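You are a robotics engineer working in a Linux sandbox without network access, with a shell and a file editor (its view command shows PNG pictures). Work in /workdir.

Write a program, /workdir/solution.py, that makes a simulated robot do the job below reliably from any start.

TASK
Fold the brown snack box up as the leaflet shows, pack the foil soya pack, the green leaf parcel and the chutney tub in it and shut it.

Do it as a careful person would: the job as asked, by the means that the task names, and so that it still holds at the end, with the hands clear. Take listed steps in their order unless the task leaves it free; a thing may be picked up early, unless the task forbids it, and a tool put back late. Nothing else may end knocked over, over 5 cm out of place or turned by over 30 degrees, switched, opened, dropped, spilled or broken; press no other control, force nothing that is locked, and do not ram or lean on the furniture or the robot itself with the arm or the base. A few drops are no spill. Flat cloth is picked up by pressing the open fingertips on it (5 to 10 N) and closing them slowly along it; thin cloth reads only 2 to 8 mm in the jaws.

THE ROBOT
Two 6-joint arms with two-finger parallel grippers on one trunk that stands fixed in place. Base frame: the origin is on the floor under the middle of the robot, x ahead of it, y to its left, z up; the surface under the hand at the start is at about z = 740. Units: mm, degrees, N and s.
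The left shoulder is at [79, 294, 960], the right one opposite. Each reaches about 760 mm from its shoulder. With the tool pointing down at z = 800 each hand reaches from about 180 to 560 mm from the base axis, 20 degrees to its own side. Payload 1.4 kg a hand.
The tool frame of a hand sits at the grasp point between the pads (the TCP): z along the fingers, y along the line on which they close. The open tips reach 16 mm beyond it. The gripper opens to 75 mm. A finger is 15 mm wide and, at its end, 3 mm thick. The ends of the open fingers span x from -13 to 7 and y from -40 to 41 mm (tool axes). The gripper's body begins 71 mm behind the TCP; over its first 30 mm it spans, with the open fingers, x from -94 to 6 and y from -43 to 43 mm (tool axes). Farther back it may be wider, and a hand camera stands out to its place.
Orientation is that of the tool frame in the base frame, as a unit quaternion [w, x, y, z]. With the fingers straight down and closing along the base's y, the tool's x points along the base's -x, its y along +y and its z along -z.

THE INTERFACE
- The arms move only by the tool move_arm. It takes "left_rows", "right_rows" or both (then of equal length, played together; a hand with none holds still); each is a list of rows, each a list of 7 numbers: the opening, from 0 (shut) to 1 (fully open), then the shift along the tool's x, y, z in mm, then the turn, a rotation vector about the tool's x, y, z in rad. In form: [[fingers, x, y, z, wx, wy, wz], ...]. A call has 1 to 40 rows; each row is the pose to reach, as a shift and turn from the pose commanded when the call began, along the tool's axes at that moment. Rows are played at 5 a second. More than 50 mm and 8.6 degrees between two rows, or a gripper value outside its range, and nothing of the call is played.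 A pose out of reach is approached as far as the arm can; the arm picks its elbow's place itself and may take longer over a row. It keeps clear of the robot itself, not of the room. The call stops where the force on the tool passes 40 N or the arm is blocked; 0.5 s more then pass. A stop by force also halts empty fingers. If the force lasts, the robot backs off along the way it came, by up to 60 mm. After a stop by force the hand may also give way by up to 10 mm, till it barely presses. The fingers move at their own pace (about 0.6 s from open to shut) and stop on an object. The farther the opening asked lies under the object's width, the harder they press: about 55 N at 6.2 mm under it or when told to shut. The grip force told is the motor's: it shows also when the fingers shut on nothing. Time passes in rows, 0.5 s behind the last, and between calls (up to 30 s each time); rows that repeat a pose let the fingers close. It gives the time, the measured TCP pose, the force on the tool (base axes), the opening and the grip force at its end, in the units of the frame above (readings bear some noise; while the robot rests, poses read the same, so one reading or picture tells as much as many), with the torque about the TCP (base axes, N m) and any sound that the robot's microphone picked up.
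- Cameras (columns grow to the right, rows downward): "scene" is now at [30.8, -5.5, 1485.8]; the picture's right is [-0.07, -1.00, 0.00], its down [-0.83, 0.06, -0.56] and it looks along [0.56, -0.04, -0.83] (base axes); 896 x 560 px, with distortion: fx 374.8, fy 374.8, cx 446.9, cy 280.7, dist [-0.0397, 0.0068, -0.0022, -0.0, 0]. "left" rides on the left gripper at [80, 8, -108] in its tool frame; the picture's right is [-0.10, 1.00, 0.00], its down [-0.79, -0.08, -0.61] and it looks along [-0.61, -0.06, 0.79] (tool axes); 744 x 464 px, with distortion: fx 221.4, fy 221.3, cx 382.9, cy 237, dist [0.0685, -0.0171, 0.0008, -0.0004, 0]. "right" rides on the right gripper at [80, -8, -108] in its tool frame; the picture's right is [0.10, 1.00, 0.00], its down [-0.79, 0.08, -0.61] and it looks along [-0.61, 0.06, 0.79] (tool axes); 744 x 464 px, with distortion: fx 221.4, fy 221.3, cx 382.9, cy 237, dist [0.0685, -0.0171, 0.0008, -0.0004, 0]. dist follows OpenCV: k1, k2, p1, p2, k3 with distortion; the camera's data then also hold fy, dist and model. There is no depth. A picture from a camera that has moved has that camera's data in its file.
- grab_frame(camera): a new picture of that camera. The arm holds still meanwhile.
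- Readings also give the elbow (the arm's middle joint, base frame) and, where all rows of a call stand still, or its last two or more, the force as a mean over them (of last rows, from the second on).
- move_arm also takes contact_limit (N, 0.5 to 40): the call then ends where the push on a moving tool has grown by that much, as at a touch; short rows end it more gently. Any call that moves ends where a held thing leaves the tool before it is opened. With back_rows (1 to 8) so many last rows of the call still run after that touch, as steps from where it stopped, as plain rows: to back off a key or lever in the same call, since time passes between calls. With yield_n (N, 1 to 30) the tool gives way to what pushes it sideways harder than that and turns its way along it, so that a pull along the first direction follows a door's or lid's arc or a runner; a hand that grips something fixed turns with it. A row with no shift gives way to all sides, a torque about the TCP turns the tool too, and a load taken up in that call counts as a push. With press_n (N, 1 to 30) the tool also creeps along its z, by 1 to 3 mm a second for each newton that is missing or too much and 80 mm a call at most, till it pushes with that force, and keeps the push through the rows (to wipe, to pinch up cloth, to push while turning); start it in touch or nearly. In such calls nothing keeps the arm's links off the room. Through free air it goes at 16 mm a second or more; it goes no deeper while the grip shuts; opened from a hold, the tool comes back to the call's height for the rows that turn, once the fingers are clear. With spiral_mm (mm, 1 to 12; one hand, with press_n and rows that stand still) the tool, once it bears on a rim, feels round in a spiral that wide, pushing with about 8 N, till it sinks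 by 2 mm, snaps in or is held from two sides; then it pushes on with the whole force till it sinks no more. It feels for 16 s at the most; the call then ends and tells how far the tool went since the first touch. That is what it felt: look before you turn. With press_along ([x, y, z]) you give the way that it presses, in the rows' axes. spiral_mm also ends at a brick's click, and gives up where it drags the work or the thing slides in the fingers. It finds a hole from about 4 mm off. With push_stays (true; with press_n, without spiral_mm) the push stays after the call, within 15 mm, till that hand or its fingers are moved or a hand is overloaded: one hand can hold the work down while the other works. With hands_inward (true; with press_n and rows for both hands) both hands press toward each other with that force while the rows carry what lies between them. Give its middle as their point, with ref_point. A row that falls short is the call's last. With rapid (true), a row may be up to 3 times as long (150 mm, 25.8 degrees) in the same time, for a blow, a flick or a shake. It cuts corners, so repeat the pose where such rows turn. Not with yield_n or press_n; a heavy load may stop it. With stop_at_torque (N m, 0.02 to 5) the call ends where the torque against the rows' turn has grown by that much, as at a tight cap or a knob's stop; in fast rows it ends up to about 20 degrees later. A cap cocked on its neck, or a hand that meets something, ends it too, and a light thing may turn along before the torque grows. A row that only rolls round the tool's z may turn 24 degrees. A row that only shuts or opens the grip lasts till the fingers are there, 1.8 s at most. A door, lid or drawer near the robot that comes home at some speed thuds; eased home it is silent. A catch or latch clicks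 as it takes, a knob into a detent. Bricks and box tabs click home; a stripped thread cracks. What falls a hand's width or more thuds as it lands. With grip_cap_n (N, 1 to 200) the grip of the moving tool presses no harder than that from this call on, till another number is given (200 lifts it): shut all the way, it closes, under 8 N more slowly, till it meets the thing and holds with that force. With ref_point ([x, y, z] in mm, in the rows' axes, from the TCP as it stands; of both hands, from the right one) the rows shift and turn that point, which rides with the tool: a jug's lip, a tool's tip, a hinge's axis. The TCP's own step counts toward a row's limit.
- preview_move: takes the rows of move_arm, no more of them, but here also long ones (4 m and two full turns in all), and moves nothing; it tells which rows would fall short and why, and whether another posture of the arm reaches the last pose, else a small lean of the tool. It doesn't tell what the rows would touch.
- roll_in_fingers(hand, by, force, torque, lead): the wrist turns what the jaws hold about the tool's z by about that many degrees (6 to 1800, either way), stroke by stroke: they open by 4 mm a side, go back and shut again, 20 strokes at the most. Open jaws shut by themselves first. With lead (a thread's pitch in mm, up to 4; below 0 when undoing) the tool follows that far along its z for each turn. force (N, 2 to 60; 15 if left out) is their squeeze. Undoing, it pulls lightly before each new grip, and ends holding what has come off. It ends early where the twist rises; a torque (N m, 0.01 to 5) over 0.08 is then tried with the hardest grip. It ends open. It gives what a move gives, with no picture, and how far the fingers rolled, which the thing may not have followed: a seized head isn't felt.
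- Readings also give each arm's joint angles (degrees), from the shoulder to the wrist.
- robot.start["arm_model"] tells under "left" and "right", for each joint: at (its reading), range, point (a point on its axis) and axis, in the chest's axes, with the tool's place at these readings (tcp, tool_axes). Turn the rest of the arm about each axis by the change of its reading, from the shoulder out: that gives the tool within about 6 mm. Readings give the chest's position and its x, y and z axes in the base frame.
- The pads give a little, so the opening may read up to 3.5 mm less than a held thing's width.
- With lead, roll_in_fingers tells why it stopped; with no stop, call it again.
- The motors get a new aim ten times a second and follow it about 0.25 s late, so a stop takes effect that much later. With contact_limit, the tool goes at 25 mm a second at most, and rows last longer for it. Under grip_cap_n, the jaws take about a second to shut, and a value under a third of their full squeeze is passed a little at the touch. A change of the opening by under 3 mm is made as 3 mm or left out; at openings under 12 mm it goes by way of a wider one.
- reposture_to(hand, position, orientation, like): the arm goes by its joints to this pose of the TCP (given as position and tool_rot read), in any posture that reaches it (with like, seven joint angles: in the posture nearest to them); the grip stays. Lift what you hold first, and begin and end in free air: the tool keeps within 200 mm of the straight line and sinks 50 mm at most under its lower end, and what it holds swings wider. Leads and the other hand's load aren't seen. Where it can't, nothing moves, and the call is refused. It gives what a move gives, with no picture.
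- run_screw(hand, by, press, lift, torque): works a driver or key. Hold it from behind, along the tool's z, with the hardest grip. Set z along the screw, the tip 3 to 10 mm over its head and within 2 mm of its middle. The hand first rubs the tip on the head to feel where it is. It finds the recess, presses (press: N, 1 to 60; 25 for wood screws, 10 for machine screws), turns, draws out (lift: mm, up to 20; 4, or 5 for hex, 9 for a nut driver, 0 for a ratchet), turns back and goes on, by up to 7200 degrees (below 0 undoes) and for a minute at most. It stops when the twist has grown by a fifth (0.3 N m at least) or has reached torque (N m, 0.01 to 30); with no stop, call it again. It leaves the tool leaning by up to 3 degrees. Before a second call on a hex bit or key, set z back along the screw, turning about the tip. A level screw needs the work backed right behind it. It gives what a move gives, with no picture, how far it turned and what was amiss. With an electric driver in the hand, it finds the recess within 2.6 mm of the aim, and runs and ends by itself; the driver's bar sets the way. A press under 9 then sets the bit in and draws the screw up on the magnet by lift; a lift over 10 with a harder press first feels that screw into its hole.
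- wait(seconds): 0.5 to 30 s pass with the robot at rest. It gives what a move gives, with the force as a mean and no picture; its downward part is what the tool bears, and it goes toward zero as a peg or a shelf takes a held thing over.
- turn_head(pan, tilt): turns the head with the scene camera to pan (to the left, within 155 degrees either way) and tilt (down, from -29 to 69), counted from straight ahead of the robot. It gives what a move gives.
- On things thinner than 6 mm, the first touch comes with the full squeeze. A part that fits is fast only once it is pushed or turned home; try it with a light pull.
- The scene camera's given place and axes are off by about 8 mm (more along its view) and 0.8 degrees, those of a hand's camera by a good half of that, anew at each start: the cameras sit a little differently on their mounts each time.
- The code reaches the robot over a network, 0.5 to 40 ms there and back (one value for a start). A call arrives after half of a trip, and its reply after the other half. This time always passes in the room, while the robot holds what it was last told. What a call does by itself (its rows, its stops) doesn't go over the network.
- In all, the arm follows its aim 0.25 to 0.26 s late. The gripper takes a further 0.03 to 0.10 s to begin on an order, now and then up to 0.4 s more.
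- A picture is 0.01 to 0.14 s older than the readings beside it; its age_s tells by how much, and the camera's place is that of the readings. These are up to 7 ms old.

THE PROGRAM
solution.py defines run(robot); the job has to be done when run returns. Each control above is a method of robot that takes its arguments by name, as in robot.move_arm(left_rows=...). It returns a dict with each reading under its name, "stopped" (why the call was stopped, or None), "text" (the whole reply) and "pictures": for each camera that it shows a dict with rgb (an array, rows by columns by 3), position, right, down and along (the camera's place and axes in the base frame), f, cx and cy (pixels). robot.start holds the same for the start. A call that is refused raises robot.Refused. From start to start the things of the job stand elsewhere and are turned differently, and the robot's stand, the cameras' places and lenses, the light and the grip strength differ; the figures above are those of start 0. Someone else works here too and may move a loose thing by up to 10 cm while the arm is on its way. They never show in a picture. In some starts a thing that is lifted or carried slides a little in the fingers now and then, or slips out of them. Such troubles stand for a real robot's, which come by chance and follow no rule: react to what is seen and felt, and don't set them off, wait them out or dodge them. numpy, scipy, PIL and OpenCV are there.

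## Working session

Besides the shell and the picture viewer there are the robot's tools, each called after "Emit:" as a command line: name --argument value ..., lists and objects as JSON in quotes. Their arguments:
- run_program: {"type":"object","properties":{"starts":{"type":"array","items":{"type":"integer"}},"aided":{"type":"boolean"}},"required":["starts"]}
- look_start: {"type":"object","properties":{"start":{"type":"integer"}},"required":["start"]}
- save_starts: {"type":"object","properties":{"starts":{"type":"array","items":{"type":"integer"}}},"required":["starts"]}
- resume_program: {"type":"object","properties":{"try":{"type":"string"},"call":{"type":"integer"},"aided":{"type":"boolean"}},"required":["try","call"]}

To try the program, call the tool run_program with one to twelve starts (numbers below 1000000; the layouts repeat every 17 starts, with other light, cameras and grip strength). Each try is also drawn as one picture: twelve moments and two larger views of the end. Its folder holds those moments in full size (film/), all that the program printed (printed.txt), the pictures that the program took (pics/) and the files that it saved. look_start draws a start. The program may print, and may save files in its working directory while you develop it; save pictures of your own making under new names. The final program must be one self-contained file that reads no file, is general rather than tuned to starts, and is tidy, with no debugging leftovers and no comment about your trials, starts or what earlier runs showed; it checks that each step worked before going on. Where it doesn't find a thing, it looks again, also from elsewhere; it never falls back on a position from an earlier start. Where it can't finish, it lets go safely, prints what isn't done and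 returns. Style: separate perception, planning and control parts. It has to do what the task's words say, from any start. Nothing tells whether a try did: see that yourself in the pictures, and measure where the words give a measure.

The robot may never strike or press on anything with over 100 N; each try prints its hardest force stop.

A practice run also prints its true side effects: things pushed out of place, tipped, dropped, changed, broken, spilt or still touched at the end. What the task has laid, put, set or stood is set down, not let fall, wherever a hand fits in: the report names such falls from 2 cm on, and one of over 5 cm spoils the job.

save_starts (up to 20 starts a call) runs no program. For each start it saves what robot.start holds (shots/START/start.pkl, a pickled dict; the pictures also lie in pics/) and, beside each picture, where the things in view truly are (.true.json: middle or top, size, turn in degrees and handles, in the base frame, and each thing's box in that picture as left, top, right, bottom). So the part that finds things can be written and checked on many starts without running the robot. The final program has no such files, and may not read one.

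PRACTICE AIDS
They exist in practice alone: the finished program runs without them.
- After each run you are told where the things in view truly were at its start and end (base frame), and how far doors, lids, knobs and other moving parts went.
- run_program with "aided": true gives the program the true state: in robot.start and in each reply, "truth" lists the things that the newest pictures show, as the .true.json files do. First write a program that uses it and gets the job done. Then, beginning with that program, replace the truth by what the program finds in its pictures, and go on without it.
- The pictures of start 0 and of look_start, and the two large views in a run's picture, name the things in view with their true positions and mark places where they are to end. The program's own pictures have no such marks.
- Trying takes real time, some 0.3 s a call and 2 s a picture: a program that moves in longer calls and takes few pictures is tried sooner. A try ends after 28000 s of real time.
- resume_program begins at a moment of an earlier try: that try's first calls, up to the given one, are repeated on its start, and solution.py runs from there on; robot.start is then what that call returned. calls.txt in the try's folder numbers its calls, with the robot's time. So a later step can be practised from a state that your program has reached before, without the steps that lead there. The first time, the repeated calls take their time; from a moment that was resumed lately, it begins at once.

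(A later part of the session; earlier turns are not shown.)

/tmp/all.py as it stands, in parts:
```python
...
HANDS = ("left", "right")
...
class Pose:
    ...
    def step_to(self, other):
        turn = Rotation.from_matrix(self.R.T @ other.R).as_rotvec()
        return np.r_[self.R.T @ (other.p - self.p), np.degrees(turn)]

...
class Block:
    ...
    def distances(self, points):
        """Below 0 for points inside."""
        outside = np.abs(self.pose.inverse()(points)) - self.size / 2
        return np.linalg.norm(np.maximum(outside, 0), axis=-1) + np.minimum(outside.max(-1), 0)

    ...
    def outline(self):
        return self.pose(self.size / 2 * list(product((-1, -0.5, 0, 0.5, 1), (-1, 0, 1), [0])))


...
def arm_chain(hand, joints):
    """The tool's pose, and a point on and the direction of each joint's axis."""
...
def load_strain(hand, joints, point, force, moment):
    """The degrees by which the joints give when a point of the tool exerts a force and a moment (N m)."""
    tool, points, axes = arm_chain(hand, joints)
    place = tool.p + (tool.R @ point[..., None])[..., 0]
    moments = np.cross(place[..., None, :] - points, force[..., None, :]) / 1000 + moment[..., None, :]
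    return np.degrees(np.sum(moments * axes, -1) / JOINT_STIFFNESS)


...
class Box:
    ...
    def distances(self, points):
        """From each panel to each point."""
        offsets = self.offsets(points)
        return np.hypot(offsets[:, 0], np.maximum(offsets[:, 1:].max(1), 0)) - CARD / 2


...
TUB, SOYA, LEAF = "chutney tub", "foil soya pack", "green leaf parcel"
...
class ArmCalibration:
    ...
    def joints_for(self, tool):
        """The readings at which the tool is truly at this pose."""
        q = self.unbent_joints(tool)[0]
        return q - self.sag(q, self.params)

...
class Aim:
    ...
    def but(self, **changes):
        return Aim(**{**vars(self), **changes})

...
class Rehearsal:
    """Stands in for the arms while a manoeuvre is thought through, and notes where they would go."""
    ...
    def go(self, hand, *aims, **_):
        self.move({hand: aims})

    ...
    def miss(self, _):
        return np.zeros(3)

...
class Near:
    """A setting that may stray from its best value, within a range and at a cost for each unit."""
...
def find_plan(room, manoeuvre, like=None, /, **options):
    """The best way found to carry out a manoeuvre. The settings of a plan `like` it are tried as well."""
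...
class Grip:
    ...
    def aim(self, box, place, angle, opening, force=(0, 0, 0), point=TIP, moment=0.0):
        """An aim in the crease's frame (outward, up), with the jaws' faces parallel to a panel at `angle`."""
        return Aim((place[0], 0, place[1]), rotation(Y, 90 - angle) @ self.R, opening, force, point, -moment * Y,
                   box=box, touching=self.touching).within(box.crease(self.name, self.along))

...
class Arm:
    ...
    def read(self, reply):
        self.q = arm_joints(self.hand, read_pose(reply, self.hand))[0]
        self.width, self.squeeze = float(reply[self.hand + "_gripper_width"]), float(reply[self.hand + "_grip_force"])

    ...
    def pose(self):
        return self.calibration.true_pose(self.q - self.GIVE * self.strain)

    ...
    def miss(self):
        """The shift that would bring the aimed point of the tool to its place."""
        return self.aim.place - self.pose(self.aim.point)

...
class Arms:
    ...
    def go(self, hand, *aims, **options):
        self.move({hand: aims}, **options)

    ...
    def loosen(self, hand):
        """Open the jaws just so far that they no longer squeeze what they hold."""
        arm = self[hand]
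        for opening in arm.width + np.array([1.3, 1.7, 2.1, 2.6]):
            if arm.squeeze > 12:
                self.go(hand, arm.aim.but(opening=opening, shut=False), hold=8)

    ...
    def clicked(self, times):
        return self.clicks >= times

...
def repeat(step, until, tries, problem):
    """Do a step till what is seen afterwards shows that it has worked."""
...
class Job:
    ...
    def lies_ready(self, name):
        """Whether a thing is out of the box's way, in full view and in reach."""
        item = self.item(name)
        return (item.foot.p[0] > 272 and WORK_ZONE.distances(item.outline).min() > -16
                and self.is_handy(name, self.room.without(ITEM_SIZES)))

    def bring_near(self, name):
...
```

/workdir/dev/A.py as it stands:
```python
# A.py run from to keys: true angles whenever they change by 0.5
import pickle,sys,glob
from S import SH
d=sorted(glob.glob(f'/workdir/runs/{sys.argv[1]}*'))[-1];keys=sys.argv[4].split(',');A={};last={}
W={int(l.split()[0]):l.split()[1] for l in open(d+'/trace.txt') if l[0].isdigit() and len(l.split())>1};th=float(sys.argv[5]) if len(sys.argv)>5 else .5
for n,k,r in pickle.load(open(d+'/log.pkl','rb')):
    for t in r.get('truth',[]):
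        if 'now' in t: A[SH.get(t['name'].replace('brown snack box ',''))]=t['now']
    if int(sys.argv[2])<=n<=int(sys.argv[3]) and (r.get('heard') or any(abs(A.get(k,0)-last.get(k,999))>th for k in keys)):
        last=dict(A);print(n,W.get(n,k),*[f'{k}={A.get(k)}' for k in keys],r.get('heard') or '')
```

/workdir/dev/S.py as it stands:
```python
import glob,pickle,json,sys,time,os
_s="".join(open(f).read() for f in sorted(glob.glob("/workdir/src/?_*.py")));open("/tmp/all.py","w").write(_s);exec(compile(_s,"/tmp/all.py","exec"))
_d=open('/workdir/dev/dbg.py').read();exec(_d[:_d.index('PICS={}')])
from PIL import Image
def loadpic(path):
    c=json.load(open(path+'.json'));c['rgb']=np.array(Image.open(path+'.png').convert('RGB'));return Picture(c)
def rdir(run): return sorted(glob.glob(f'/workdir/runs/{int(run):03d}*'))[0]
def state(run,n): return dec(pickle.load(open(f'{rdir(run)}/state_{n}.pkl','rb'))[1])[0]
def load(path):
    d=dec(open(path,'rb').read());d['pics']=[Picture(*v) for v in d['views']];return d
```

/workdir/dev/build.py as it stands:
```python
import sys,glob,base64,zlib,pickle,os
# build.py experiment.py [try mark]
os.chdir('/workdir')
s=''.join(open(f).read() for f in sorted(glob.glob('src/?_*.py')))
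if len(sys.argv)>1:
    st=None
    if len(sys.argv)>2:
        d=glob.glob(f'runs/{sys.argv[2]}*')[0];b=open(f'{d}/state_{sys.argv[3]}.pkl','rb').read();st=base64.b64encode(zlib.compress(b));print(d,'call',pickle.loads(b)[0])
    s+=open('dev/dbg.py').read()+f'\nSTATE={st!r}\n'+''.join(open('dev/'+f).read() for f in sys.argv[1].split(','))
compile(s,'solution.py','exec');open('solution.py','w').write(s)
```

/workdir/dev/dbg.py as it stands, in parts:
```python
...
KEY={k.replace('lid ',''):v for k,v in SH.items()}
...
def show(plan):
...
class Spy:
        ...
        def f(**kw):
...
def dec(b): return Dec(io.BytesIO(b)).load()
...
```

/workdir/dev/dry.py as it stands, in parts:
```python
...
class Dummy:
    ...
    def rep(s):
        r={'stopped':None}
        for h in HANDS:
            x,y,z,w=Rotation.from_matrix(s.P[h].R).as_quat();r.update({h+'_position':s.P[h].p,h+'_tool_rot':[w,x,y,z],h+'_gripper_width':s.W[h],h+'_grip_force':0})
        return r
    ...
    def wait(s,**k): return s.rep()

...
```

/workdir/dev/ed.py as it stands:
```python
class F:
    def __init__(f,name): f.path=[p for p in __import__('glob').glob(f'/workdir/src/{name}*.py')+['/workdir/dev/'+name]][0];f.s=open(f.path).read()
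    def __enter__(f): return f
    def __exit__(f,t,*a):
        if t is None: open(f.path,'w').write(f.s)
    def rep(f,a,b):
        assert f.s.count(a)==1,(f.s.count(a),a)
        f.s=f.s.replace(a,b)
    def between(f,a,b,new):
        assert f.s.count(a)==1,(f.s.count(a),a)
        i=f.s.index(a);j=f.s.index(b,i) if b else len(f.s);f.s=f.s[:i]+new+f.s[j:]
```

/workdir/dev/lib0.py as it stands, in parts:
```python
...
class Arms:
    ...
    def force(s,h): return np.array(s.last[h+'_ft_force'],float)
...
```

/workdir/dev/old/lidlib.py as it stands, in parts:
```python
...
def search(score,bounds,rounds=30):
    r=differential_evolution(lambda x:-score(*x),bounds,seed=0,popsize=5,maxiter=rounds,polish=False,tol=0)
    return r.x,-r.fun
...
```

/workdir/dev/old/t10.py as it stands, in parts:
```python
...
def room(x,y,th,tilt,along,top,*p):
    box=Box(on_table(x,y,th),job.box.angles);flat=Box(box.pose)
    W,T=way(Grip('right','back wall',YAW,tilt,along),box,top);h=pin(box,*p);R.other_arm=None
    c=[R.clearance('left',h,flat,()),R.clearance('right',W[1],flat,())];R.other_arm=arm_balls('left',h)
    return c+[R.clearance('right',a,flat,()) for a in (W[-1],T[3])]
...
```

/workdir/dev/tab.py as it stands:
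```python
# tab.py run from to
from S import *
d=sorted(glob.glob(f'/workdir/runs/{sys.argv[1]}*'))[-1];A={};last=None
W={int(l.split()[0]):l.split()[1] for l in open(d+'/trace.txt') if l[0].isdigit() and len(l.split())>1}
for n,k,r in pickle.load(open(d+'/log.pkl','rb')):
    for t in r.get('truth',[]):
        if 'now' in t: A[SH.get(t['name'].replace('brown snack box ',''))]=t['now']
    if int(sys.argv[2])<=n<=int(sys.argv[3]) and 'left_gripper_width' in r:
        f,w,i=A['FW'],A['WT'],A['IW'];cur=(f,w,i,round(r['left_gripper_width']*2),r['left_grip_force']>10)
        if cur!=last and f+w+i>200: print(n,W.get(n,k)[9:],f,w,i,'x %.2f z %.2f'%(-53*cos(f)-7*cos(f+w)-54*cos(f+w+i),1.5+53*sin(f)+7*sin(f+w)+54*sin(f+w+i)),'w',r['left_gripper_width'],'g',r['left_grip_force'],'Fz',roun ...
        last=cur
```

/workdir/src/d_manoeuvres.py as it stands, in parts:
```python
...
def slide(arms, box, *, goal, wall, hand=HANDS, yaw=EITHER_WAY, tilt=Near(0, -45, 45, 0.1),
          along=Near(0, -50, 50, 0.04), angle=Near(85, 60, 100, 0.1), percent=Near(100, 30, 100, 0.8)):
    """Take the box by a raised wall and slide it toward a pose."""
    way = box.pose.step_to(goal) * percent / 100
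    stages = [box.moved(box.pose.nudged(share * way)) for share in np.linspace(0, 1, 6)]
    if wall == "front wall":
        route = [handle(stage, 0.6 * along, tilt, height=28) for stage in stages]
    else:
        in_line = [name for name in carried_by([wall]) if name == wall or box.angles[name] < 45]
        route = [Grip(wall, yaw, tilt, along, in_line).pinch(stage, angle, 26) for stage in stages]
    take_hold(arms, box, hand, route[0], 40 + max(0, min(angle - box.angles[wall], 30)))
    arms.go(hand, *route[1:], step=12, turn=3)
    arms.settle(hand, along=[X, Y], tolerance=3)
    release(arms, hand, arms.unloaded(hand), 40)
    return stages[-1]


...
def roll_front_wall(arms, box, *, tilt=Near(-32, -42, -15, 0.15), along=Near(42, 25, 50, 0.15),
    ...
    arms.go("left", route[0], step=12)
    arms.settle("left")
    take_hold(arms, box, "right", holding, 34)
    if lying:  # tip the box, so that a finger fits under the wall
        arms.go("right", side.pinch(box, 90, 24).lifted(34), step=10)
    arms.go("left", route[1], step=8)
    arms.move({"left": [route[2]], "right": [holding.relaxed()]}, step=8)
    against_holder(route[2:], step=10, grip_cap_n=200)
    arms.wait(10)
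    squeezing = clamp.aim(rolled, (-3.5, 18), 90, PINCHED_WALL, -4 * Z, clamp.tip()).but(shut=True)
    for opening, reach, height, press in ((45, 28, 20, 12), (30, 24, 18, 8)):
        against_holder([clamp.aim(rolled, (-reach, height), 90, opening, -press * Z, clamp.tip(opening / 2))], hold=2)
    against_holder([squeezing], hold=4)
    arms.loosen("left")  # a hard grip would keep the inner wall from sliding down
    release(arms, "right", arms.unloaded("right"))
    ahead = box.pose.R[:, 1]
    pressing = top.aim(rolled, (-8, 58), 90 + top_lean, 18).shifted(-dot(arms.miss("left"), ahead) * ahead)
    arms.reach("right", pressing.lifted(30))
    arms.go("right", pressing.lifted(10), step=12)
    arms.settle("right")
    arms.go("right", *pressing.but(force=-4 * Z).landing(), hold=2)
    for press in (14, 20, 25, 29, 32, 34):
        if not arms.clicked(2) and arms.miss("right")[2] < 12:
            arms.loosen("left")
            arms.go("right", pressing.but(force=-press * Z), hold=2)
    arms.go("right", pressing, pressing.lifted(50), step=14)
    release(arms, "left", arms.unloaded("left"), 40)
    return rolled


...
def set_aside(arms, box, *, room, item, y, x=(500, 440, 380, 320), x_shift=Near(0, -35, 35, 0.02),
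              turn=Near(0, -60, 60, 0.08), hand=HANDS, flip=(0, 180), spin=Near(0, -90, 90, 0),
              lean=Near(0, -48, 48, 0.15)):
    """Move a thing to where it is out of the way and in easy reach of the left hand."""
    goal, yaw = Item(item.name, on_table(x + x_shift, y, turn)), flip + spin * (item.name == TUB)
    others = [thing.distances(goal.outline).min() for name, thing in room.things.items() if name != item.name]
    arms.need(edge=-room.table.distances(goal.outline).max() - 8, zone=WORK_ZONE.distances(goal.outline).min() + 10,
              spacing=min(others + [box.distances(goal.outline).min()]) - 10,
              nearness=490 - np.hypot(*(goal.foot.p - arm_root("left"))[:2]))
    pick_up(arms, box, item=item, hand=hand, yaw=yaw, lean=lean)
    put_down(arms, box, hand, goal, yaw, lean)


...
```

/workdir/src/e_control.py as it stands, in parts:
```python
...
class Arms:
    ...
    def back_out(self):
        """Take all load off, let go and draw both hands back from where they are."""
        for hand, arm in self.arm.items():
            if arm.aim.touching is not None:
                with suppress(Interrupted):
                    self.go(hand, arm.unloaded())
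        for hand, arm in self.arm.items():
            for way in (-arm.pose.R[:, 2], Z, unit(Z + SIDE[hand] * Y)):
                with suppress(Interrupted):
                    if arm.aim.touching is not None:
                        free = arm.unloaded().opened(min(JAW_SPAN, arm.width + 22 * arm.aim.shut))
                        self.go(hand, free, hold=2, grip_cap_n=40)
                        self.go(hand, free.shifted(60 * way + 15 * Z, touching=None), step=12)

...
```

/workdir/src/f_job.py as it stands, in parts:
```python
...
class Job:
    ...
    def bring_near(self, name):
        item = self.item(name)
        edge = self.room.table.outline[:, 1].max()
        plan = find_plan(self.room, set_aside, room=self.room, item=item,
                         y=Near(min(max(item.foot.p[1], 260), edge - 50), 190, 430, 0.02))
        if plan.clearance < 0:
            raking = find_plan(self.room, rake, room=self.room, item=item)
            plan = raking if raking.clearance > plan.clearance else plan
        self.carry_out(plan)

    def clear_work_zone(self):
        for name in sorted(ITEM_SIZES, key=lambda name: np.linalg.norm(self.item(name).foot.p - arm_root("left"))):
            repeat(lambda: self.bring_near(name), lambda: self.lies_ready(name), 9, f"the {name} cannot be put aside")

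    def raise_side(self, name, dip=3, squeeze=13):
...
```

```bash
cd /workdir/dev; python A.py 088_start46 190 404 RS,LS 0.9; bash L 088_start46 190 380 | cut -c1-120;  python A.py 088_start38 270 470 RS 0.9; bash T 088_start38 270 292
```

```text
190 grab_frame RS=86.8 LS=92.4 
204 fold_ear:8/take_hold:5 RS=86.8 LS=91.5 
205 fold_ear:9 RS=86.8 LS=90.5 
207 fold_ear:13 RS=86.8 LS=89.2 
225 slide:10/take_hold:5 RS=86.8 LS=92.1 
252 fold_ear:9 RS=87.7 LS=91.9 
279 slide:10/take_hold:5 RS=85.4 LS=91.9 
313 fold_ear:9 RS=85.4 LS=90.8 
338 fold_ear:9 RS=86.6 LS=90.1 
365 slide:10/take_hold:5 RS=85.4 LS=90.1 
366 slide:11 RS=84.5 LS=90.1 
367 slide:13/release:2 RS=85.6 LS=90.1 
399 roll_fron:42 RS=85.6 LS=79.2 
401 roll_fron:44 RS=85.6 LS=91.9 
402 roll_fron:45 RS=90.7 LS=90.0 
404 roll_fron:49 RS=89.8 LS=89.8 
/workdir/runs/088_start46
191   look (323,-45,0) LS=91 LFE=-28 LBE=-28
191 fold_ear yaw-90 roll180 LFE spot-230 P1  => (322,-45,1) LFE=88
219 slide right yaw90 angle98 ->(429,-49,-26) LS P14 BAFSP:-1 => (421,-47,-25) LS=91
236 fold_ear yaw-90 lead10 swing23 roll180 RFE spot-228 P2  => (421,-46,-25) RFE=90
266 slide left yaw90 ->(380,-50,-3) RS P7 BAFSP:1 => (381,-51,-3) RS=86
290 fold_ear yaw90 roll180 LBE spot170 P0  => (379,-50,-3) LBE=87
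327 fold_ear yaw90 tilt69 lead24 roll-90 RBE spot172 P8  => (379,-50,-4) RBE=92
352 slide left yaw90 ->(420,-110,-31) RS P0  => (418,-109,-30) RS=83
374 roll_front_wall tilt-38 along47 side_yaw90 side_tilt28 top_yaw-26 top_turn-5 top_lean16 top_along-61 P6 
270 grab_frame RS=69.7 
277 crease_ov:11 RS=126.5 
278 crease_ov:13 RS=132.9 
279 crease_ov:14 RS=78.6 
289 crease_ov:11 RS=109.1 
290 back_out RS=127.3 
291 back_out RS=129.3 
292 back_out RS=107.4 
295 park/reach RS=78.7 
310 slide:10/take_hold:5 RS=85.0 
312 slide:13/release:2 RS=78.7 
376 fold_ear:9 RS=80.3 
379 fold_ear:14/release:2 RS=78.9 
444 fold_ear:9 RS=79.9 
464 slide:10/take_hold:5 RS=84.7 
466 slide:13/release:2 RS=79.2 
# 270 look (354,-148,12) RS=69 RFE=-1 RBE=0
# 270 crease_over right yaw90 tilt-16 along18 RS P8 
276 :10 R16 F[0 -1 27] w74.8 
# 277 ! :11 stopped stopped in row 20 (right hand): the arm was blocked (hand on something outside); the commanded pose is now the measured one
277 :11 R20 F[2 0 2] w7.1 @(355,-147,741,12,t0) RS=126 LS=89 LBE=-5
278 :13 RS=133 LS=85
279 :14 R28 F[-1 0 -2] w74.8 @(363,-145,742,11,t0) RS=79 RFE=-5 RBE=-5
# 284 look (362,-145,11) RS=79 RFE=-5 RBE=-5
# 284 crease_over right yaw90 tilt-4 along25 lean37 RS P8 
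# 288 ! :10 stopped stopped in row 16 (right hand): the arm was blocked (hand on something outside); the commanded pose is now the measured one
288 :10 R16 F[0 1 2] w74.8 
# 289 ! :11 stopped stopped in row 23 (right hand): the arm was blocked; the commanded pose is now the measured one
289 :11 R25 F[2 1 3] w21.8 @(369,-143,741,11,t0) RS=109
# 289 ! INT stopped in row 23 (right hand): the arm was blocked; the commanded pose is now the measured one
290 back_out R3 F[1 1 1] w8.8 RS=127
291 back_out R3 F[0 0 4] w8.8 RS=129
292 back_out R7 F[-3 0 0] w8.8 @(448,-137,756,6,t8) RS=107 LFE=-3
```

```bash
cd /workdir/dev; cat > blk.py <<'E'
from S import *
INV={v:k for k,v in KEY.items()}
def parse(line,man):
    st={k:(v.best if isinstance(v,Near) else v) for k,v in man.__kwdefaults__.items()}
    for w in line.split()[2:]:
        m=re.fullmatch(r'([a-z_]+)(-?\d+)',w)
        if m: st[m[1]]=float(m[2])
        elif w in HANDS: st['hand']=w
        elif w in INV: st['name']=INV[w]
    return st
if __name__=='__main__':
  out=[]
  for d in sorted(sum([glob.glob(f'../runs/{p}*') for p in sys.argv[2:]],[])):
    L=open(d+'/log.txt').read().splitlines()
    for i,l in enumerate(L):
        w=l.split()
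        if w[1]!=sys.argv[1]: continue
        man=globals()[w[1]];st=parse(l,man)
        job=dec(pickle.load(open(f'{d}/state_{w[0]}.pkl','rb'))[1])[0]
        r=Rehearsal();man(r,job.room.box,**st);h=st['hand'];arm=job.arms[h]
        aims=[a for a,_ in r.visits[h] if a.force[2]<-25]
        if w[1]=='pry': aims=aims[:2]
        D=[]
        for a in aims:
            q=arm.calibration.joints_for(a.tool);s=load_strain(h,q,a.point,a.force,a.moment)*(1+arm.GIVE)
            e=arm_chain(h,q)[0].step_to(arm_chain(h,q+s)[0]);D.append([np.linalg.norm(e[:3]),np.linalg.norm(e[3:]),*np.abs(s)])
        ev=[]
        for m in L[i+1:]:
            if 'look' in m: break
            if 'blocked' in m and 'INT' not in m: ev.append(m.split()[2][-3:]+re.search(r'row \d+',m)[0])
        out.append((np.max(D,0)[1],d[8:],h[0],np.max(D,0),*ev))
  for o in sorted(out,key=lambda o:-o[0])[:45]: print(*o[1:])
  print(len(out),sum(len(o)>4 for o in out))
E
OMP_NUM_THREADS=1 python blk.py pry 085 088; OMP_NUM_THREADS=1 python blk.py crease_over 085 088 | head -30
```

```text
085_start17 l [191.9  33.7   0.   10.4   6.4  16.8   1.3   1.1]
085_start17 l [187.4  32.9   0.   10.3   6.3  16.3   0.2   0.8]
085_start17 l [188.1  32.9   0.   10.4   6.4  16.2   0.1   0.7]
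085_start17 l [187.1  32.9   0.   10.3   6.3  16.3   0.2   0.8]
085_start17 l [185.1  32.8   0.   10.1   6.3  16.3   0.2   0.9]
085_start29 l [178.4  30.3   0.   10.5   6.2  13.5   1.1   0.7]
085_start29 l [176.5  30.    0.   10.4   6.2  13.4   0.8   0.7]
088_start46 l [175.6  29.9   0.   10.4   6.1  13.4   0.8   0.7]
088_start29 l [173.6  29.8   0.   10.2   6.1  13.5   1.1   0.7]
088_start29 l [174.1  29.8   0.   10.3   6.1  13.4   0.9   0.7]
088_start29 l [174.3  29.8   0.   10.3   6.1  13.4   0.7   0.6]
088_start29 l [172.1  29.6   0.   10.1   6.   13.4   0.9   0.7]
085_start29 l [172.8  29.2   0.   10.4   6.1  12.6   1.    0.6]
088_start46 l [170.9  29.1   0.   10.2   6.1  12.7   1.2   0.7]
088_start46 l [170.5  29.    0.   10.2   6.1  12.6   0.9   0.7]
088_start44 l [162.7  27.4   0.   10.    5.8  11.5   0.4   0.5]
088_start44 l [163.2  27.4   0.   10.1   5.9  11.4   0.1   0.4]
085_start31 r [173.9  27.4   0.   10.8   5.5   3.8  18.6   0.2]
088_start25 r [126.9  26.2   0.    7.3   4.1   7.5  18.3   0.6]
085_start49 l [168.4  26.    0.   11.1   6.1   8.7   1.5   0.4]
085_start49 l [168.   25.9   0.   11.1   6.1   8.7   1.8   0.5]
088_start25 r [125.5  25.9   0.    7.3   4.1   7.   18.4   0.6]
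085_start49 l [166.6  25.8   0.   11.    6.1   8.7   1.5   0.4]
088_start48 r [167.8  25.6   0.   10.9   5.6   3.4  16.3   0.3] :21row 14
088_start44 l [153.   25.6   0.    9.8   5.7  10.    0.8   0.5]
088_start37 r [123.7  25.5   0.    7.3   3.8   6.8  18.2   0.2]
088_start42 r [129.1  24.7   0.    7.1   4.8  12.6   3.6   0.4]
088_start30 l [143.1  24.4   0.    9.3   5.5   9.7   0.7   0.5]
085_start25 r [127.3  24.4   0.    7.    4.7  12.3   3.8   0.4]
088_start25 r [128.4  24.4   0.    7.3   4.8  11.9   4.2   0.4]
088_start25 r [128.   24.4   0.    7.2   4.8  12.    4.1   0.4]
088_start42 r [126.6  24.2   0.    7.1   4.7  12.1   4.    0.3]
088_start48 r [160.7  24.    0.   10.8   5.6   3.4  13.6   0.1] :21row 13
085_start31 l [145.2  23.1   0.   10.    5.6   7.4   0.5   0.2]
085_start31 l [145.1  23.1   0.   10.    5.6   7.4   0.8   0.3]
088_start42 r [120.2  23.    0.    6.8   4.6  11.3   3.8   0.4]
088_start48 l [146.6  22.4   0.   10.4   5.7   6.3   0.6   0.2]
088_start48 l [146.9  22.4   0.   10.4   5.7   6.3   0.6   0.1]
085_start25 r [119.2  22.2   0.    7.6   4.6   7.8   9.8   0.6]
085_start31 r [146.   22.    0.   10.3   5.3   2.8  12.1   0.2] :21row 13
088_start42 r [115.6  21.9   0.    6.8   4.5  10.4   2.9   0.4]
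085_start25 r [116.6  21.9   0.    7.    4.6  10.2   2.3   0.4]
088_start48 r [150.9  21.7   0.   10.7   5.4   2.2  11.7   0.2] :21row 13
085_start31 r [150.4  21.6   0.   10.7   5.5   2.4  11.1   0.2] :21row 13
088_start48 l [144.2  21.5   0.   10.5   5.7   5.4   0.8   0.2]
145 11
085_start27 r [211.7  43.3   0.1   7.5   5.8  29.4  10.    5.9]
085_start19 r [218.9  42.7   0.4   8.8   6.4  26.5  11.6   5.8]
088_start44 r [197.4  40.8   0.1   7.4   5.6  26.9  12.5   5.4]
088_start48 r [196.6  38.2   0.7   8.9   6.1  20.9  16.8   6.2]
088_start42 r [193.   37.3   0.9   9.    6.1  19.9  16.7   5.7]
085_start31 r [191.   37.1   0.8   8.8   6.   19.7  17.5   6.2]
085_start43 r [180.8  37.    0.4   7.5   5.4  22.2  15.2   5.9] :11row 20
088_start37 r [182.2  36.2   0.6   8.2   5.6  19.9  16.3   5.8]
085_start25 r [185.8  35.9   1.    8.9   5.9  18.3  17.6   5.7]
088_start25 r [176.3  35.3   0.9   8.2   5.6  18.7  17.4   5.7]
085_start29 r [172.6  35.    0.9   8.    5.5  18.3  18.2   6. ]
085_start17 r [179.1  34.7   1.    8.7   5.7  17.   17.7   5.7]
085_start17 l [188.8  34.5   1.8  10.4   6.4  16.7  19.5   4.4] :10row 16
088_start50 r [158.8  33.3   0.5   7.    4.9  18.   17.1   5.2]
085_start49 r [166.7  33.    0.8   8.2   5.3  15.6  18.2   5.7]
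085_start43 r [155.6  32.    0.4   6.8   5.2  17.1  14.8   5. ]
085_start35 r [157.   31.7   1.    8.    5.1  13.2  21.    6.2]
088_start30 r [161.6  31.2   1.2   8.6   5.2  11.3  21.4   6.1]
088_start38 r [157.4  30.9   1.    8.2   5.1  11.8  20.3   5.9]
088_start46 l [170.9  30.8   1.8  10.    6.   13.9  22.5   5.6]
088_start29 l [168.3  30.6   1.8   9.8   5.9  13.9  22.5   5.6]
088_start46 r [148.4  30.3   1.    7.9   4.9  10.9  21.5   5.4]
088_start29 r [145.9  30.2   0.9   7.7   4.8  10.8  21.7   5.4]
088_start38 r [139.2  29.5   0.3   5.1   2.8  32.5  15.6   6.2] :11row 20
088_start22 r [139.2  29.    1.    7.4   4.5   9.9  21.5   5.9]
088_start38 r [135.9  28.4   0.3   5.4   3.4  31.5   9.2   5.6] :10row 16 :11row 23
088_start25 r [138.6  27.8   1.    8.    5.2  18.7  15.3   4.9]
088_start29 r [144.7  27.8   1.4   8.5   4.7   5.9  22.5   5.9]
088_start44 l [153.1  27.4   1.7   9.5   5.6  11.4  22.1   5.9]
085_start21 r [133.3  27.4   0.8   7.1   4.7  10.6  18.    5.1]
```

```bash
cd /workdir/dev; cat > /tmp/a.py <<'E'
from S import *
for n in (57,101,200,217,229,246,280):
    job=dec(pickle.load(open(f'../runs/088_start45/state_{n}.pkl','rb'))[1])[0];room=job.room
    if n==57: print(room.table.outline.min(0),room.table.outline.max(0),room.table.pose.yaw);continue
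    if n==101: continue
    item=job.items[LEAF];edge=room.table.outline[:,1].max()
    for kw in ({},dict(turn=Near(0,-90,90,.08))):
        plan=find_plan(room,set_aside,room=room,item=item,y=Near(min(max(item.foot.p[1],260),edge-50),190,430,.02),**kw)
        print(n,show(plan))
E
OMP_NUM_THREADS=1 python - </tmp/a.py; grep -h "set_aside\|rake" ../runs/08*_start11/log.txt ../runs/08*_start28/log.txt ../runs/088_start44/log.txt | cut -c1-150; ls ../runs/088_start45/pics | tail -3
```

```text
[ 292. -850.  740.] [938.5 293.  740. ] -90.0
200 set_aside x500 x_shift29 turn4 left flip0 spin66 lean-40 leaf(551,46,-64) y190 P85 FSP:-6 spacing:-6 zone:1
200 set_aside x500 x_shift31 turn5 left flip0 spin66 lean-43 leaf(551,46,-64) y190 P84 spacing:-6 FSP:-5 zone:0
217 set_aside x380 x_shift-24 turn-5 left flip0 spin30 lean-30 leaf(515,98,-63) y190 P56 spacing:-5 edge:-1 zone:0
217 set_aside x440 x_shift-15 left flip0 spin-90 lean-9 leaf(515,98,-63) y190 P49 spacing:-8
229 set_aside x440 x_shift-12 left flip0 spin-77 leaf(464,135,-64) y190 P48 spacing:-8
229 set_aside x320 turn90 left flip0 spin-5 leaf(464,135,-64) y230 P16 edge:0
246 set_aside x440 x_shift-12 left flip0 spin-77 leaf(415,118,-55) y190 P48 spacing:-8
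246 set_aside x320 x_shift4 turn90 left flip0 spin-37 leaf(415,118,-55) y229 P18 edge:1
280 set_aside x440 x_shift3 left flip0 spin-27 lean-42 leaf(338,200,-52) y190 P76 spacing:-7 CT:-4
280 set_aside x440 left flip0 spin-90 lean-39 leaf(338,200,-52) y190 P77 spacing:-7 CT:-4
57 set_aside x500 left flip0 soya(489,147,22) y250 P0 
87 set_aside x380 x_shift-10 left flip0 spin-28 lean-32 tub(605,35,0) y251 P5 
117 rake right roll90 lean28 swing5 leaf(647,-136,-61) P1 
134 rake right roll90 leaf(617,-88,-61) P0 
150 set_aside x380 x_shift4 left flip0 spin68 lean-42 leaf(591,-41,-60) y193 P16 spacing:1
57 set_aside x380 left flip0 soya(349,52,20) y258 P0 
80 set_aside x440 x_shift18 left flip0 spin-50 lean-44 leaf(643,35,-1) y195 P15 spacing:4
105 set_aside x320 x_shift-4 turn43 right flip0 spin46 lean-27 tub(596,-123,0) y200 P21 zone:1 spacing:2
303_left.png
304_right.json
304_right.pnggrep: ../runs/08*_start11/log.txt: No such file or directory
```

```bash
cd /workdir/dev; cat > /tmp/a.py <<'E'
from ed import F
with F('d') as f:
    f.rep('''    arms.wait(10)
''','')
    f.rep('''        if not arms.clicked(2) and arms.miss("right")[2] < 12:
            arms.loosen("left")
            arms.go("right", pressing.but(force=-press * Z), hold=2)
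''','''        if not arms.clicked(2) and arms.miss("right")[2] < 12:
            arms.go("right", pressing.but(force=-press * Z), hold=2)
            if not arms.clicked(2):  # draw the tabs to and fro across their slots
                arms.go("left", squeezing, hold=2)
                arms.loosen("left")
''')
    f.rep("angle=Near(85, 60, 100, 0.1)","angle=Near(91, 60, 100, 0.2)")
    f.rep("turn=Near(0, -60, 60, 0.08)","turn=Near(0, -90, 90, 0.08)")
    f.rep("edge=-room.table.distances(goal.outline).max() - 8,","edge=2 - room.table.distances(goal.outline).max(),")
with F('e') as f:
    f.rep("arm.width + 22 * arm.aim.shut","arm.width + 22")
with F('f') as f:
    f.rep("260), edge - 50), 190","260), edge - 30), 190")
    f.rep('''            repeat(lambda: self.bring_near(name), lambda: self.lies_ready(name), 9, f"the {name} cannot be put aside")
''','''            for _ in range(10):
                if self.lies_ready(name):
                    break
                self.bring_near(name)
''')
E
python - </tmp/a.py; cat step.py one.py; cat dry.py | head -60; python build.py w.py 088_start29 497
```

```text
CHEAT=True
_mv=Arms.move
def mv(self,routes,**k):
    n=len(next(iter(routes.values())))
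    if any(f.name in('reach','steady') for f in traceback.extract_stack()) or n>25: return _mv(self,routes,**k)
    for i in range(n):
        _mv(self,{h:[r[i]] for h,r in routes.items()},**{**k,'hold':k.get('hold',0)*(i==n-1)})
        C=self.room.box.pose.R
        print('    miss',*[np.round(C.T@self[h].miss()).astype(int) for h in routes],file=SPY.f2)
Arms.move=mv
class Enough(Exception): pass
_pf=Job.perform
def pf(job,*a,**k): _pf(job,*a,**k);raise Enough
Job.perform=pf
# dry run of whole job on a layout with a kinematic dummy: dry.py layout [first_step [last_step]]
from S import *
import os
def layout(s):
    f=[f for f in sorted(glob.glob('../runs/0[7-9]*/state_57.pkl')) if int(f.split('start')[1].split('/')[0])%17==s and f>'../runs/079'][-1]
    j=dec(pickle.load(open(f,'rb'))[1])[0]
    return j.room.table,j.leaflet,j.room.box,j.items
class Dummy:
    class Refused(Exception): pass
    def __init__(s): s.P={h:PARKING[h].tool for h in HANDS};s.W={h:75 for h in HANDS};s.start={**s.rep(),'pictures':pickle.load(open('../shots/0/start.pkl','rb'))['pictures']};s.n=s.rows=0
    def rep(s):
        r={'stopped':None}
        for h in HANDS:
            x,y,z,w=Rotation.from_matrix(s.P[h].R).as_quat();r.update({h+'_position':s.P[h].p,h+'_tool_rot':[w,x,y,z],h+'_gripper_width':s.W[h],h+'_grip_force':0})
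        return r
    def move_arm(s,**k):
        s.n+=1
        for h in HANDS:
            if h+'_rows' in k: r=np.array(k[h+'_rows'][-1]);s.P[h]=s.P[h].nudged(np.r_[r[1:4],np.degrees(r[4:])]);s.W[h]=J.arms[h].aim.opening;n=len(k[h+'_rows'])
        s.rows+=n;return s.rep()
    def reposture_to(s,hand,position,orientation): w,x,y,z=orientation;s.P[hand]=Pose(position,Rotation.from_quat([x,y,z,w]).as_matrix());return s.rep()
    def wait(s,**k): return s.rep()

def look(job,*c):
    job.arms.park();job.room.things={**{n:i for n,i in job.items.items() if not job.is_inside(i)},'leaflet':job.leaflet}
_co=Job.carry_out
def carry_out(job,plan,creases=()):
    if plan.penalty>float(os.environ.get('Q',-1)) or plan.clearance<0: print('  ',show(plan),flush=True)
    else: print('  ',plan.manoeuvre.__name__[:5],end='')
    S=plan.settings;m=plan.manoeuvre;b=job.room.box
    for n,i in job.items.items():
        if job.is_inside(i): job.items[n]=Item(n,plan.outcome.pose@b.pose.inverse()@i.foot)
    i=S.get('item')
    if m is set_aside: job.items[i.name]=Item(i.name,on_table(S['x']+S['x_shift'],S['y'],S['turn']*(i.name!=TUB)))
    if m is rake: job.items[i.name]=Item(i.name,i.foot.shifted((S['stroke']-12)*rotation(Z,S['veer'])@unit(([380,300,0]-i.foot.p)*[1,1,0])))
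    if m is pack: u,v,w=SLOTS[i.name];job.items[i.name]=Item(i.name,b.pose@Pose((u,v,0),rotation(Z,w)))
    if m is pry: a=b.angles[S['name']];plan.outcome=b.folded({S['name']:16 if a<8 else 31 if a<25 else 66})
    if m is crease_over: plan.outcome=plan.outcome.folded({n:-12 for n in carried_by([S['name']])[1:]})
    _co(job,plan,creases)
    if m is roll_front_wall: job.arms.clicks=2
_pt=plan_transit
def pt(room,hand,start,end,other):
    path=_pt(room,hand,start,end,other);g=room.gaps(hand,[a.relaxed(touching=None,box=end.box) for a in [start]+path],[other]);k=min(g,key=lambda k:g[k].min())
    if g[k].min()<-2 and g[k].argmin()>0: print(f'      transit {hand} {k} {g[k].min():.0f} at {g[k].argmin()}/{len(path)}')
    return path
import S;S.plan_transit=pt
Job.look=look;Job.carry_out=carry_out;Arms.moved_things=lambda *a:set();Arms.locate=lambda s,h,i:i;Arms.settle=lambda *a,**k:None
def setup(s):
    global J
    J=Job(Dummy());J.room.table,J.leaflet,J.room.box,J.items=layout(s)
    for h in HANDS: J.arms.jump(h,PARKING[h]);J.arms[h].friction*=0
    J.look();return J
if __name__=='__main__':
  for s in map(int,sys.argv[1].split(',')):
    setup(s);t0=time.time();o=J.room.table.outline;print('LAYOUT',s,'table',o[:,0].min().round(),o[:,1].max().round(),'leaflet',J.leaflet.pose((-70,0,-150))[:2].round(),round(J.leaflet.pose.yaw),round(J.leaflet.size[1]))
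    try:
        for name,step in J.steps()[1:int(sys.argv[2]) if len(sys.argv)>2 else None]: step()
    except Failed as e: print('FAILED',e)
    print('   calls',J.robot.n,'rows',J.robot.rows,'cpu',round(time.time()-t0))
runs/088_start29 call 497
```

```bash
cd /workdir/dev; python build.py one.py 088_start29 497; (OMP_NUM_THREADS=1 Q=12 nohup python dry.py 11,10,8,4 2 > /tmp/dry1.txt 2>&1 &)
```

```text
runs/088_start29 call 497
```

Emit:
resume_program --try "088_start29" --call 497 --aided true

```text
start 29: the program ran to its end; ended at 1085 s after 43 calls; force stops 1, the hardest at 40 N; side effects: none; picture: runs/089_start29/film.png
truly, at the start (base frame, mm): brown snack box middle [428.0, -80.0, 741.0], turned -160.0 degrees; foil soya pack middle [350.0, 214.0, 750.0], turned 130.0 degrees; brown snack box inside top [429.0, -82.0, 743.0], turned -160.0 degrees; green leaf parcel middle [532.0, 286.0, 750.0], turned 82.0 degrees; chutney tub middle [564.0, 159.0, 750.0], turned -69.0 degrees; brown snack box right side middle [322.0, -119.0, 741.0], turned to 0.0 degrees (shut 90.0, open 0.0); brown snack box right front ear middle [281.0, -9.0, 741.0], turned to -0.0 degrees (shut 90.0, open 0.0); brown snack box right back ear middle [363.0, -229.0, 741.0], turned to 0.0 degrees (shut 90.0, open 0.0); brown snack box front wall middle [387.0, 31.0, 741.0], turned to -0.0 degrees (shut 90.0, open 0.0); brown snack box wall top middle [377.0, 59.0, 741.0], turned to -0.0 degrees (shut 90.0, open 0.0); brown snack box inner wall middle [366.0, 87.0, 741.0], turned to -0.0 degrees (shut 90.0, open 0.0); brown snack box back wall middle [469.0, -191.0, 741.0], turned to -0.0 degrees (shut 90.0, open 0.0); brown snack box left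 side middle [534.0, -41.0, 741.0], turned to 0.0 degrees (shut 90.0, open 0.0); brown snack box left front ear middle [493.0, 70.0, 741.0], turned to -0.0 degrees (shut 90.0, open 0.0); brown snack box right lid wing middle [413.0, -336.0, 741.0], turned to 0.0 degrees (shut 90.0, open 0.0); brown snack box left back ear middle [575.0, -151.0, 741.0], turned to 0.0 degrees (shut 90.0, open 0.0)
truly, at the end (base frame, mm): brown snack box middle [398.0, -67.0, 741.0], turned 149.0 degrees; foil soya pack middle [348.0, 217.0, 750.0], turned 129.0 degrees; brown snack box inside top [397.0, -69.0, 743.0], turned 149.0 degrees; green leaf parcel middle [532.0, 286.0, 750.0], turned 82.0 degrees; chutney tub middle [449.0, 253.0, 750.0], turned -73.0 degrees; brown snack box lid flap middle [224.0, -359.0, 742.0], turned to 0.0 degrees (shut 90.0, open 0.0); brown snack box left lid wing middle [366.0, -322.0, 742.0], turned to 0.2 degrees (shut 90.0, open 0.0); brown snack box lid middle [280.0, -266.0, 741.0], turned to 0.0 degrees (shut 90.0, open 0.0); brown snack box right lid wing middle [190.0, -216.0, 742.0], turned to 0.0 degrees (shut 90.0, open 0.0); brown snack box back wall middle [338.0, -169.0, 741.0], turned to -0.0 degrees (shut 90.0, open 0.0); brown snack box left back ear middle [401.0, -175.0, 768.0], turned to 84.9 degrees (shut 90.0, open 0.0); brown snack box right back ear middle [304.0, -113.0, 769.0], turned to 90.5 degrees (shut 90.0, open 0.0); brown snack box left side middle [472.0, -112.0, 768.0], turned to 90.3 degrees (shut 90.0, open 0.0)
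truly, parts that move: brown snack box right side turns from 90 (shut) to 0 (open) degrees: 0 at the start, 0 to 159.6 on the way, 89 at the end; brown snack box right front ear turns from 90 (shut) to 0 (open) degrees: -0 at the start, -74.2 to 161.3 on the way, 89.6 at the end; brown snack box right back ear turns from 90 (shut) to 0 (open) degrees: 0 at the start, -74.2 to 163 on the way, 90.5 at the end; brown snack box front wall turns from 90 (shut) to 0 (open) degrees: -0 at the start, -1.6 to 90.5 on the way, 89.5 at the end; brown snack box wall top turns from 90 (shut) to 0 (open) degrees: -0 at the start, -0.2 to 97.1 on the way, 85.6 at the end; brown snack box inner wall turns from 90 (shut) to 0 (open) degrees: -0 at the start, -0 to 110.5 on the way, 93.6 at the end; brown snack box back wall turns from 90 (shut) to 0 (open) degrees: -0 at the start, -3.6 to 0.4 on the way, -0 at the end; brown snack box left side turns from 90 (shut) to 0 (open) degrees: 0 at the start, 0 to 162.1 on the way, 90.3 at the end
```

```bash
cd /workdir/dev; bash L 089; sed -i "s/f,w,i=A\['FW'\],A\['WT'\],A\['IW'\]/f,w,i=[A.get(k,0) for k in('FW','WT','IW')]/" tab.py; python tab.py 089 497 600; cat /tmp/dry1.txt | cut -c1-150
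```

```text
/workdir/runs/089_start29
497 roll_front_wall tilt-42 along50 side_yaw90 top_yaw206 top_tilt20 top_lean18 top_along-62 P13 
528 ! roll_fron:63 heard click, click => (415,-62,-30) ERR[ 3.   0.7 -0.5] FW=88 WT=77/86* IW=100/94*
540 FAILED Enough() ['lock_front_wall:repeat(lambda: self.perform(roll_front_wall, ["front wall"],', 'repeat:step()', '<lambda>:repeat(lambda: self.perform(roll_front_wall, ["front wall"],', 'pf:def p
540 end t=1085 cpu=16 @(412,-61,741,-30,t0) RS=89 LS=90 RFE=90 LFE=90 RBE=90 LBE=85 FW=90 WT=86 IW=94 tub(459,258,750,t0) soya(358,221,750,t0) leaf(542,292,750,t0)
499 :37/reach 89.8 69.5 109.1 x 7.87 z 3.00 w 45.1 g 0.1 Fz -2 
511 :40/take_hold:5 89.8 69.5 109.0 x 7.97 z 3.00 w 45.1 g 0.0 Fz 1 
512 :43 89.9 69.5 108.9 x 8.06 z 2.99 w 45.1 g 0.7 Fz 2 
514 :45 90.5 57.0 64.3 x 52.26 z 29.80 w 45.1 g 1.3 Fz 20 
515 :48 86.8 63.9 83.0 x 35.11 z 14.32 w 45.3 g 1.7 Fz 19 
516 :48 88.3 66.6 87.8 x 29.53 z 9.46 w 30.4 g 0.8 Fz 20 
517 :49 90.0 69.6 110.5 x 6.47 z 2.94 w 8.4 g 56.7 Fz 21 
518 :50 89.8 69.6 108.1 x 8.72 z 3.01 w 10.3 g 8.0 Fz 20 
519 :51/release:2 89.8 69.7 108.2 x 8.54 z 2.99 w 10.3 g 8.2 Fz 1 
520 :51/release:3 89.8 69.6 108.3 x 8.53 z 3.01 w 10.3 g 7.6 Fz -1 
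522 :54/reach 89.8 69.6 108.6 x 8.25 z 3.00 w 10.1 g 6.6 Fz 1 
524 :56/settle 89.9 69.6 108.6 x 8.25 z 2.98 w 10.1 g 6.7 Fz 2 
525 :57 89.9 69.6 108.7 x 8.16 z 2.98 w 10.1 g 6.1 Fz 6 
527 :62 89.9 71.5 108.6 x 6.54 z 2.73 w 8.6 g 47.7 Fz 16 
528 :63 90.0 86.1 93.9 x 6.98 z 0.98 w 9.9 g 3.2 Fz 16 click, click
529 :64 89.5 86.1 93.9 x 6.99 z 1.04 w 9.7 g 2.8 Fz -1 
530 :65/release:2 89.5 85.6 93.6 x 7.74 z 1.11 w 39.6 g 0.0 Fz -1 
532 h 89.5 85.6 93.6 x 7.74 z 1.11 w 74.8 g 0.2 Fz -1 
LAYOUT 11 table 292.0 293.0 leaflet [ 738. -282.] -1 437
   set_a   set_a   rake   rake   rake   set_aside x320 x_shift35 left flip0 spin16 lean-39 leaf(591,6,-60) y190 P22 spacing:3
   calls 50 rows 410 cpu 9
LAYOUT 10 table 222.0 308.0 leaflet [ 642. -416.] 3 434
   set_a   set_a   set_a   calls 32 rows 252 cpu 3
LAYOUT 8 table 280.0 340.0 leaflet [ 744. -185.] -3 462
   set_a   set_a   rake   set_a   calls 38 rows 305 cpu 5
LAYOUT 4 table 167.0 394.0 leaflet [ 521. -224.] 14 434
   set_a   set_a   set_a   calls 32 rows 208 cpu 3
```

```bash
cd /workdir/dev; python build.py w.py
```

```text
(no output)
```

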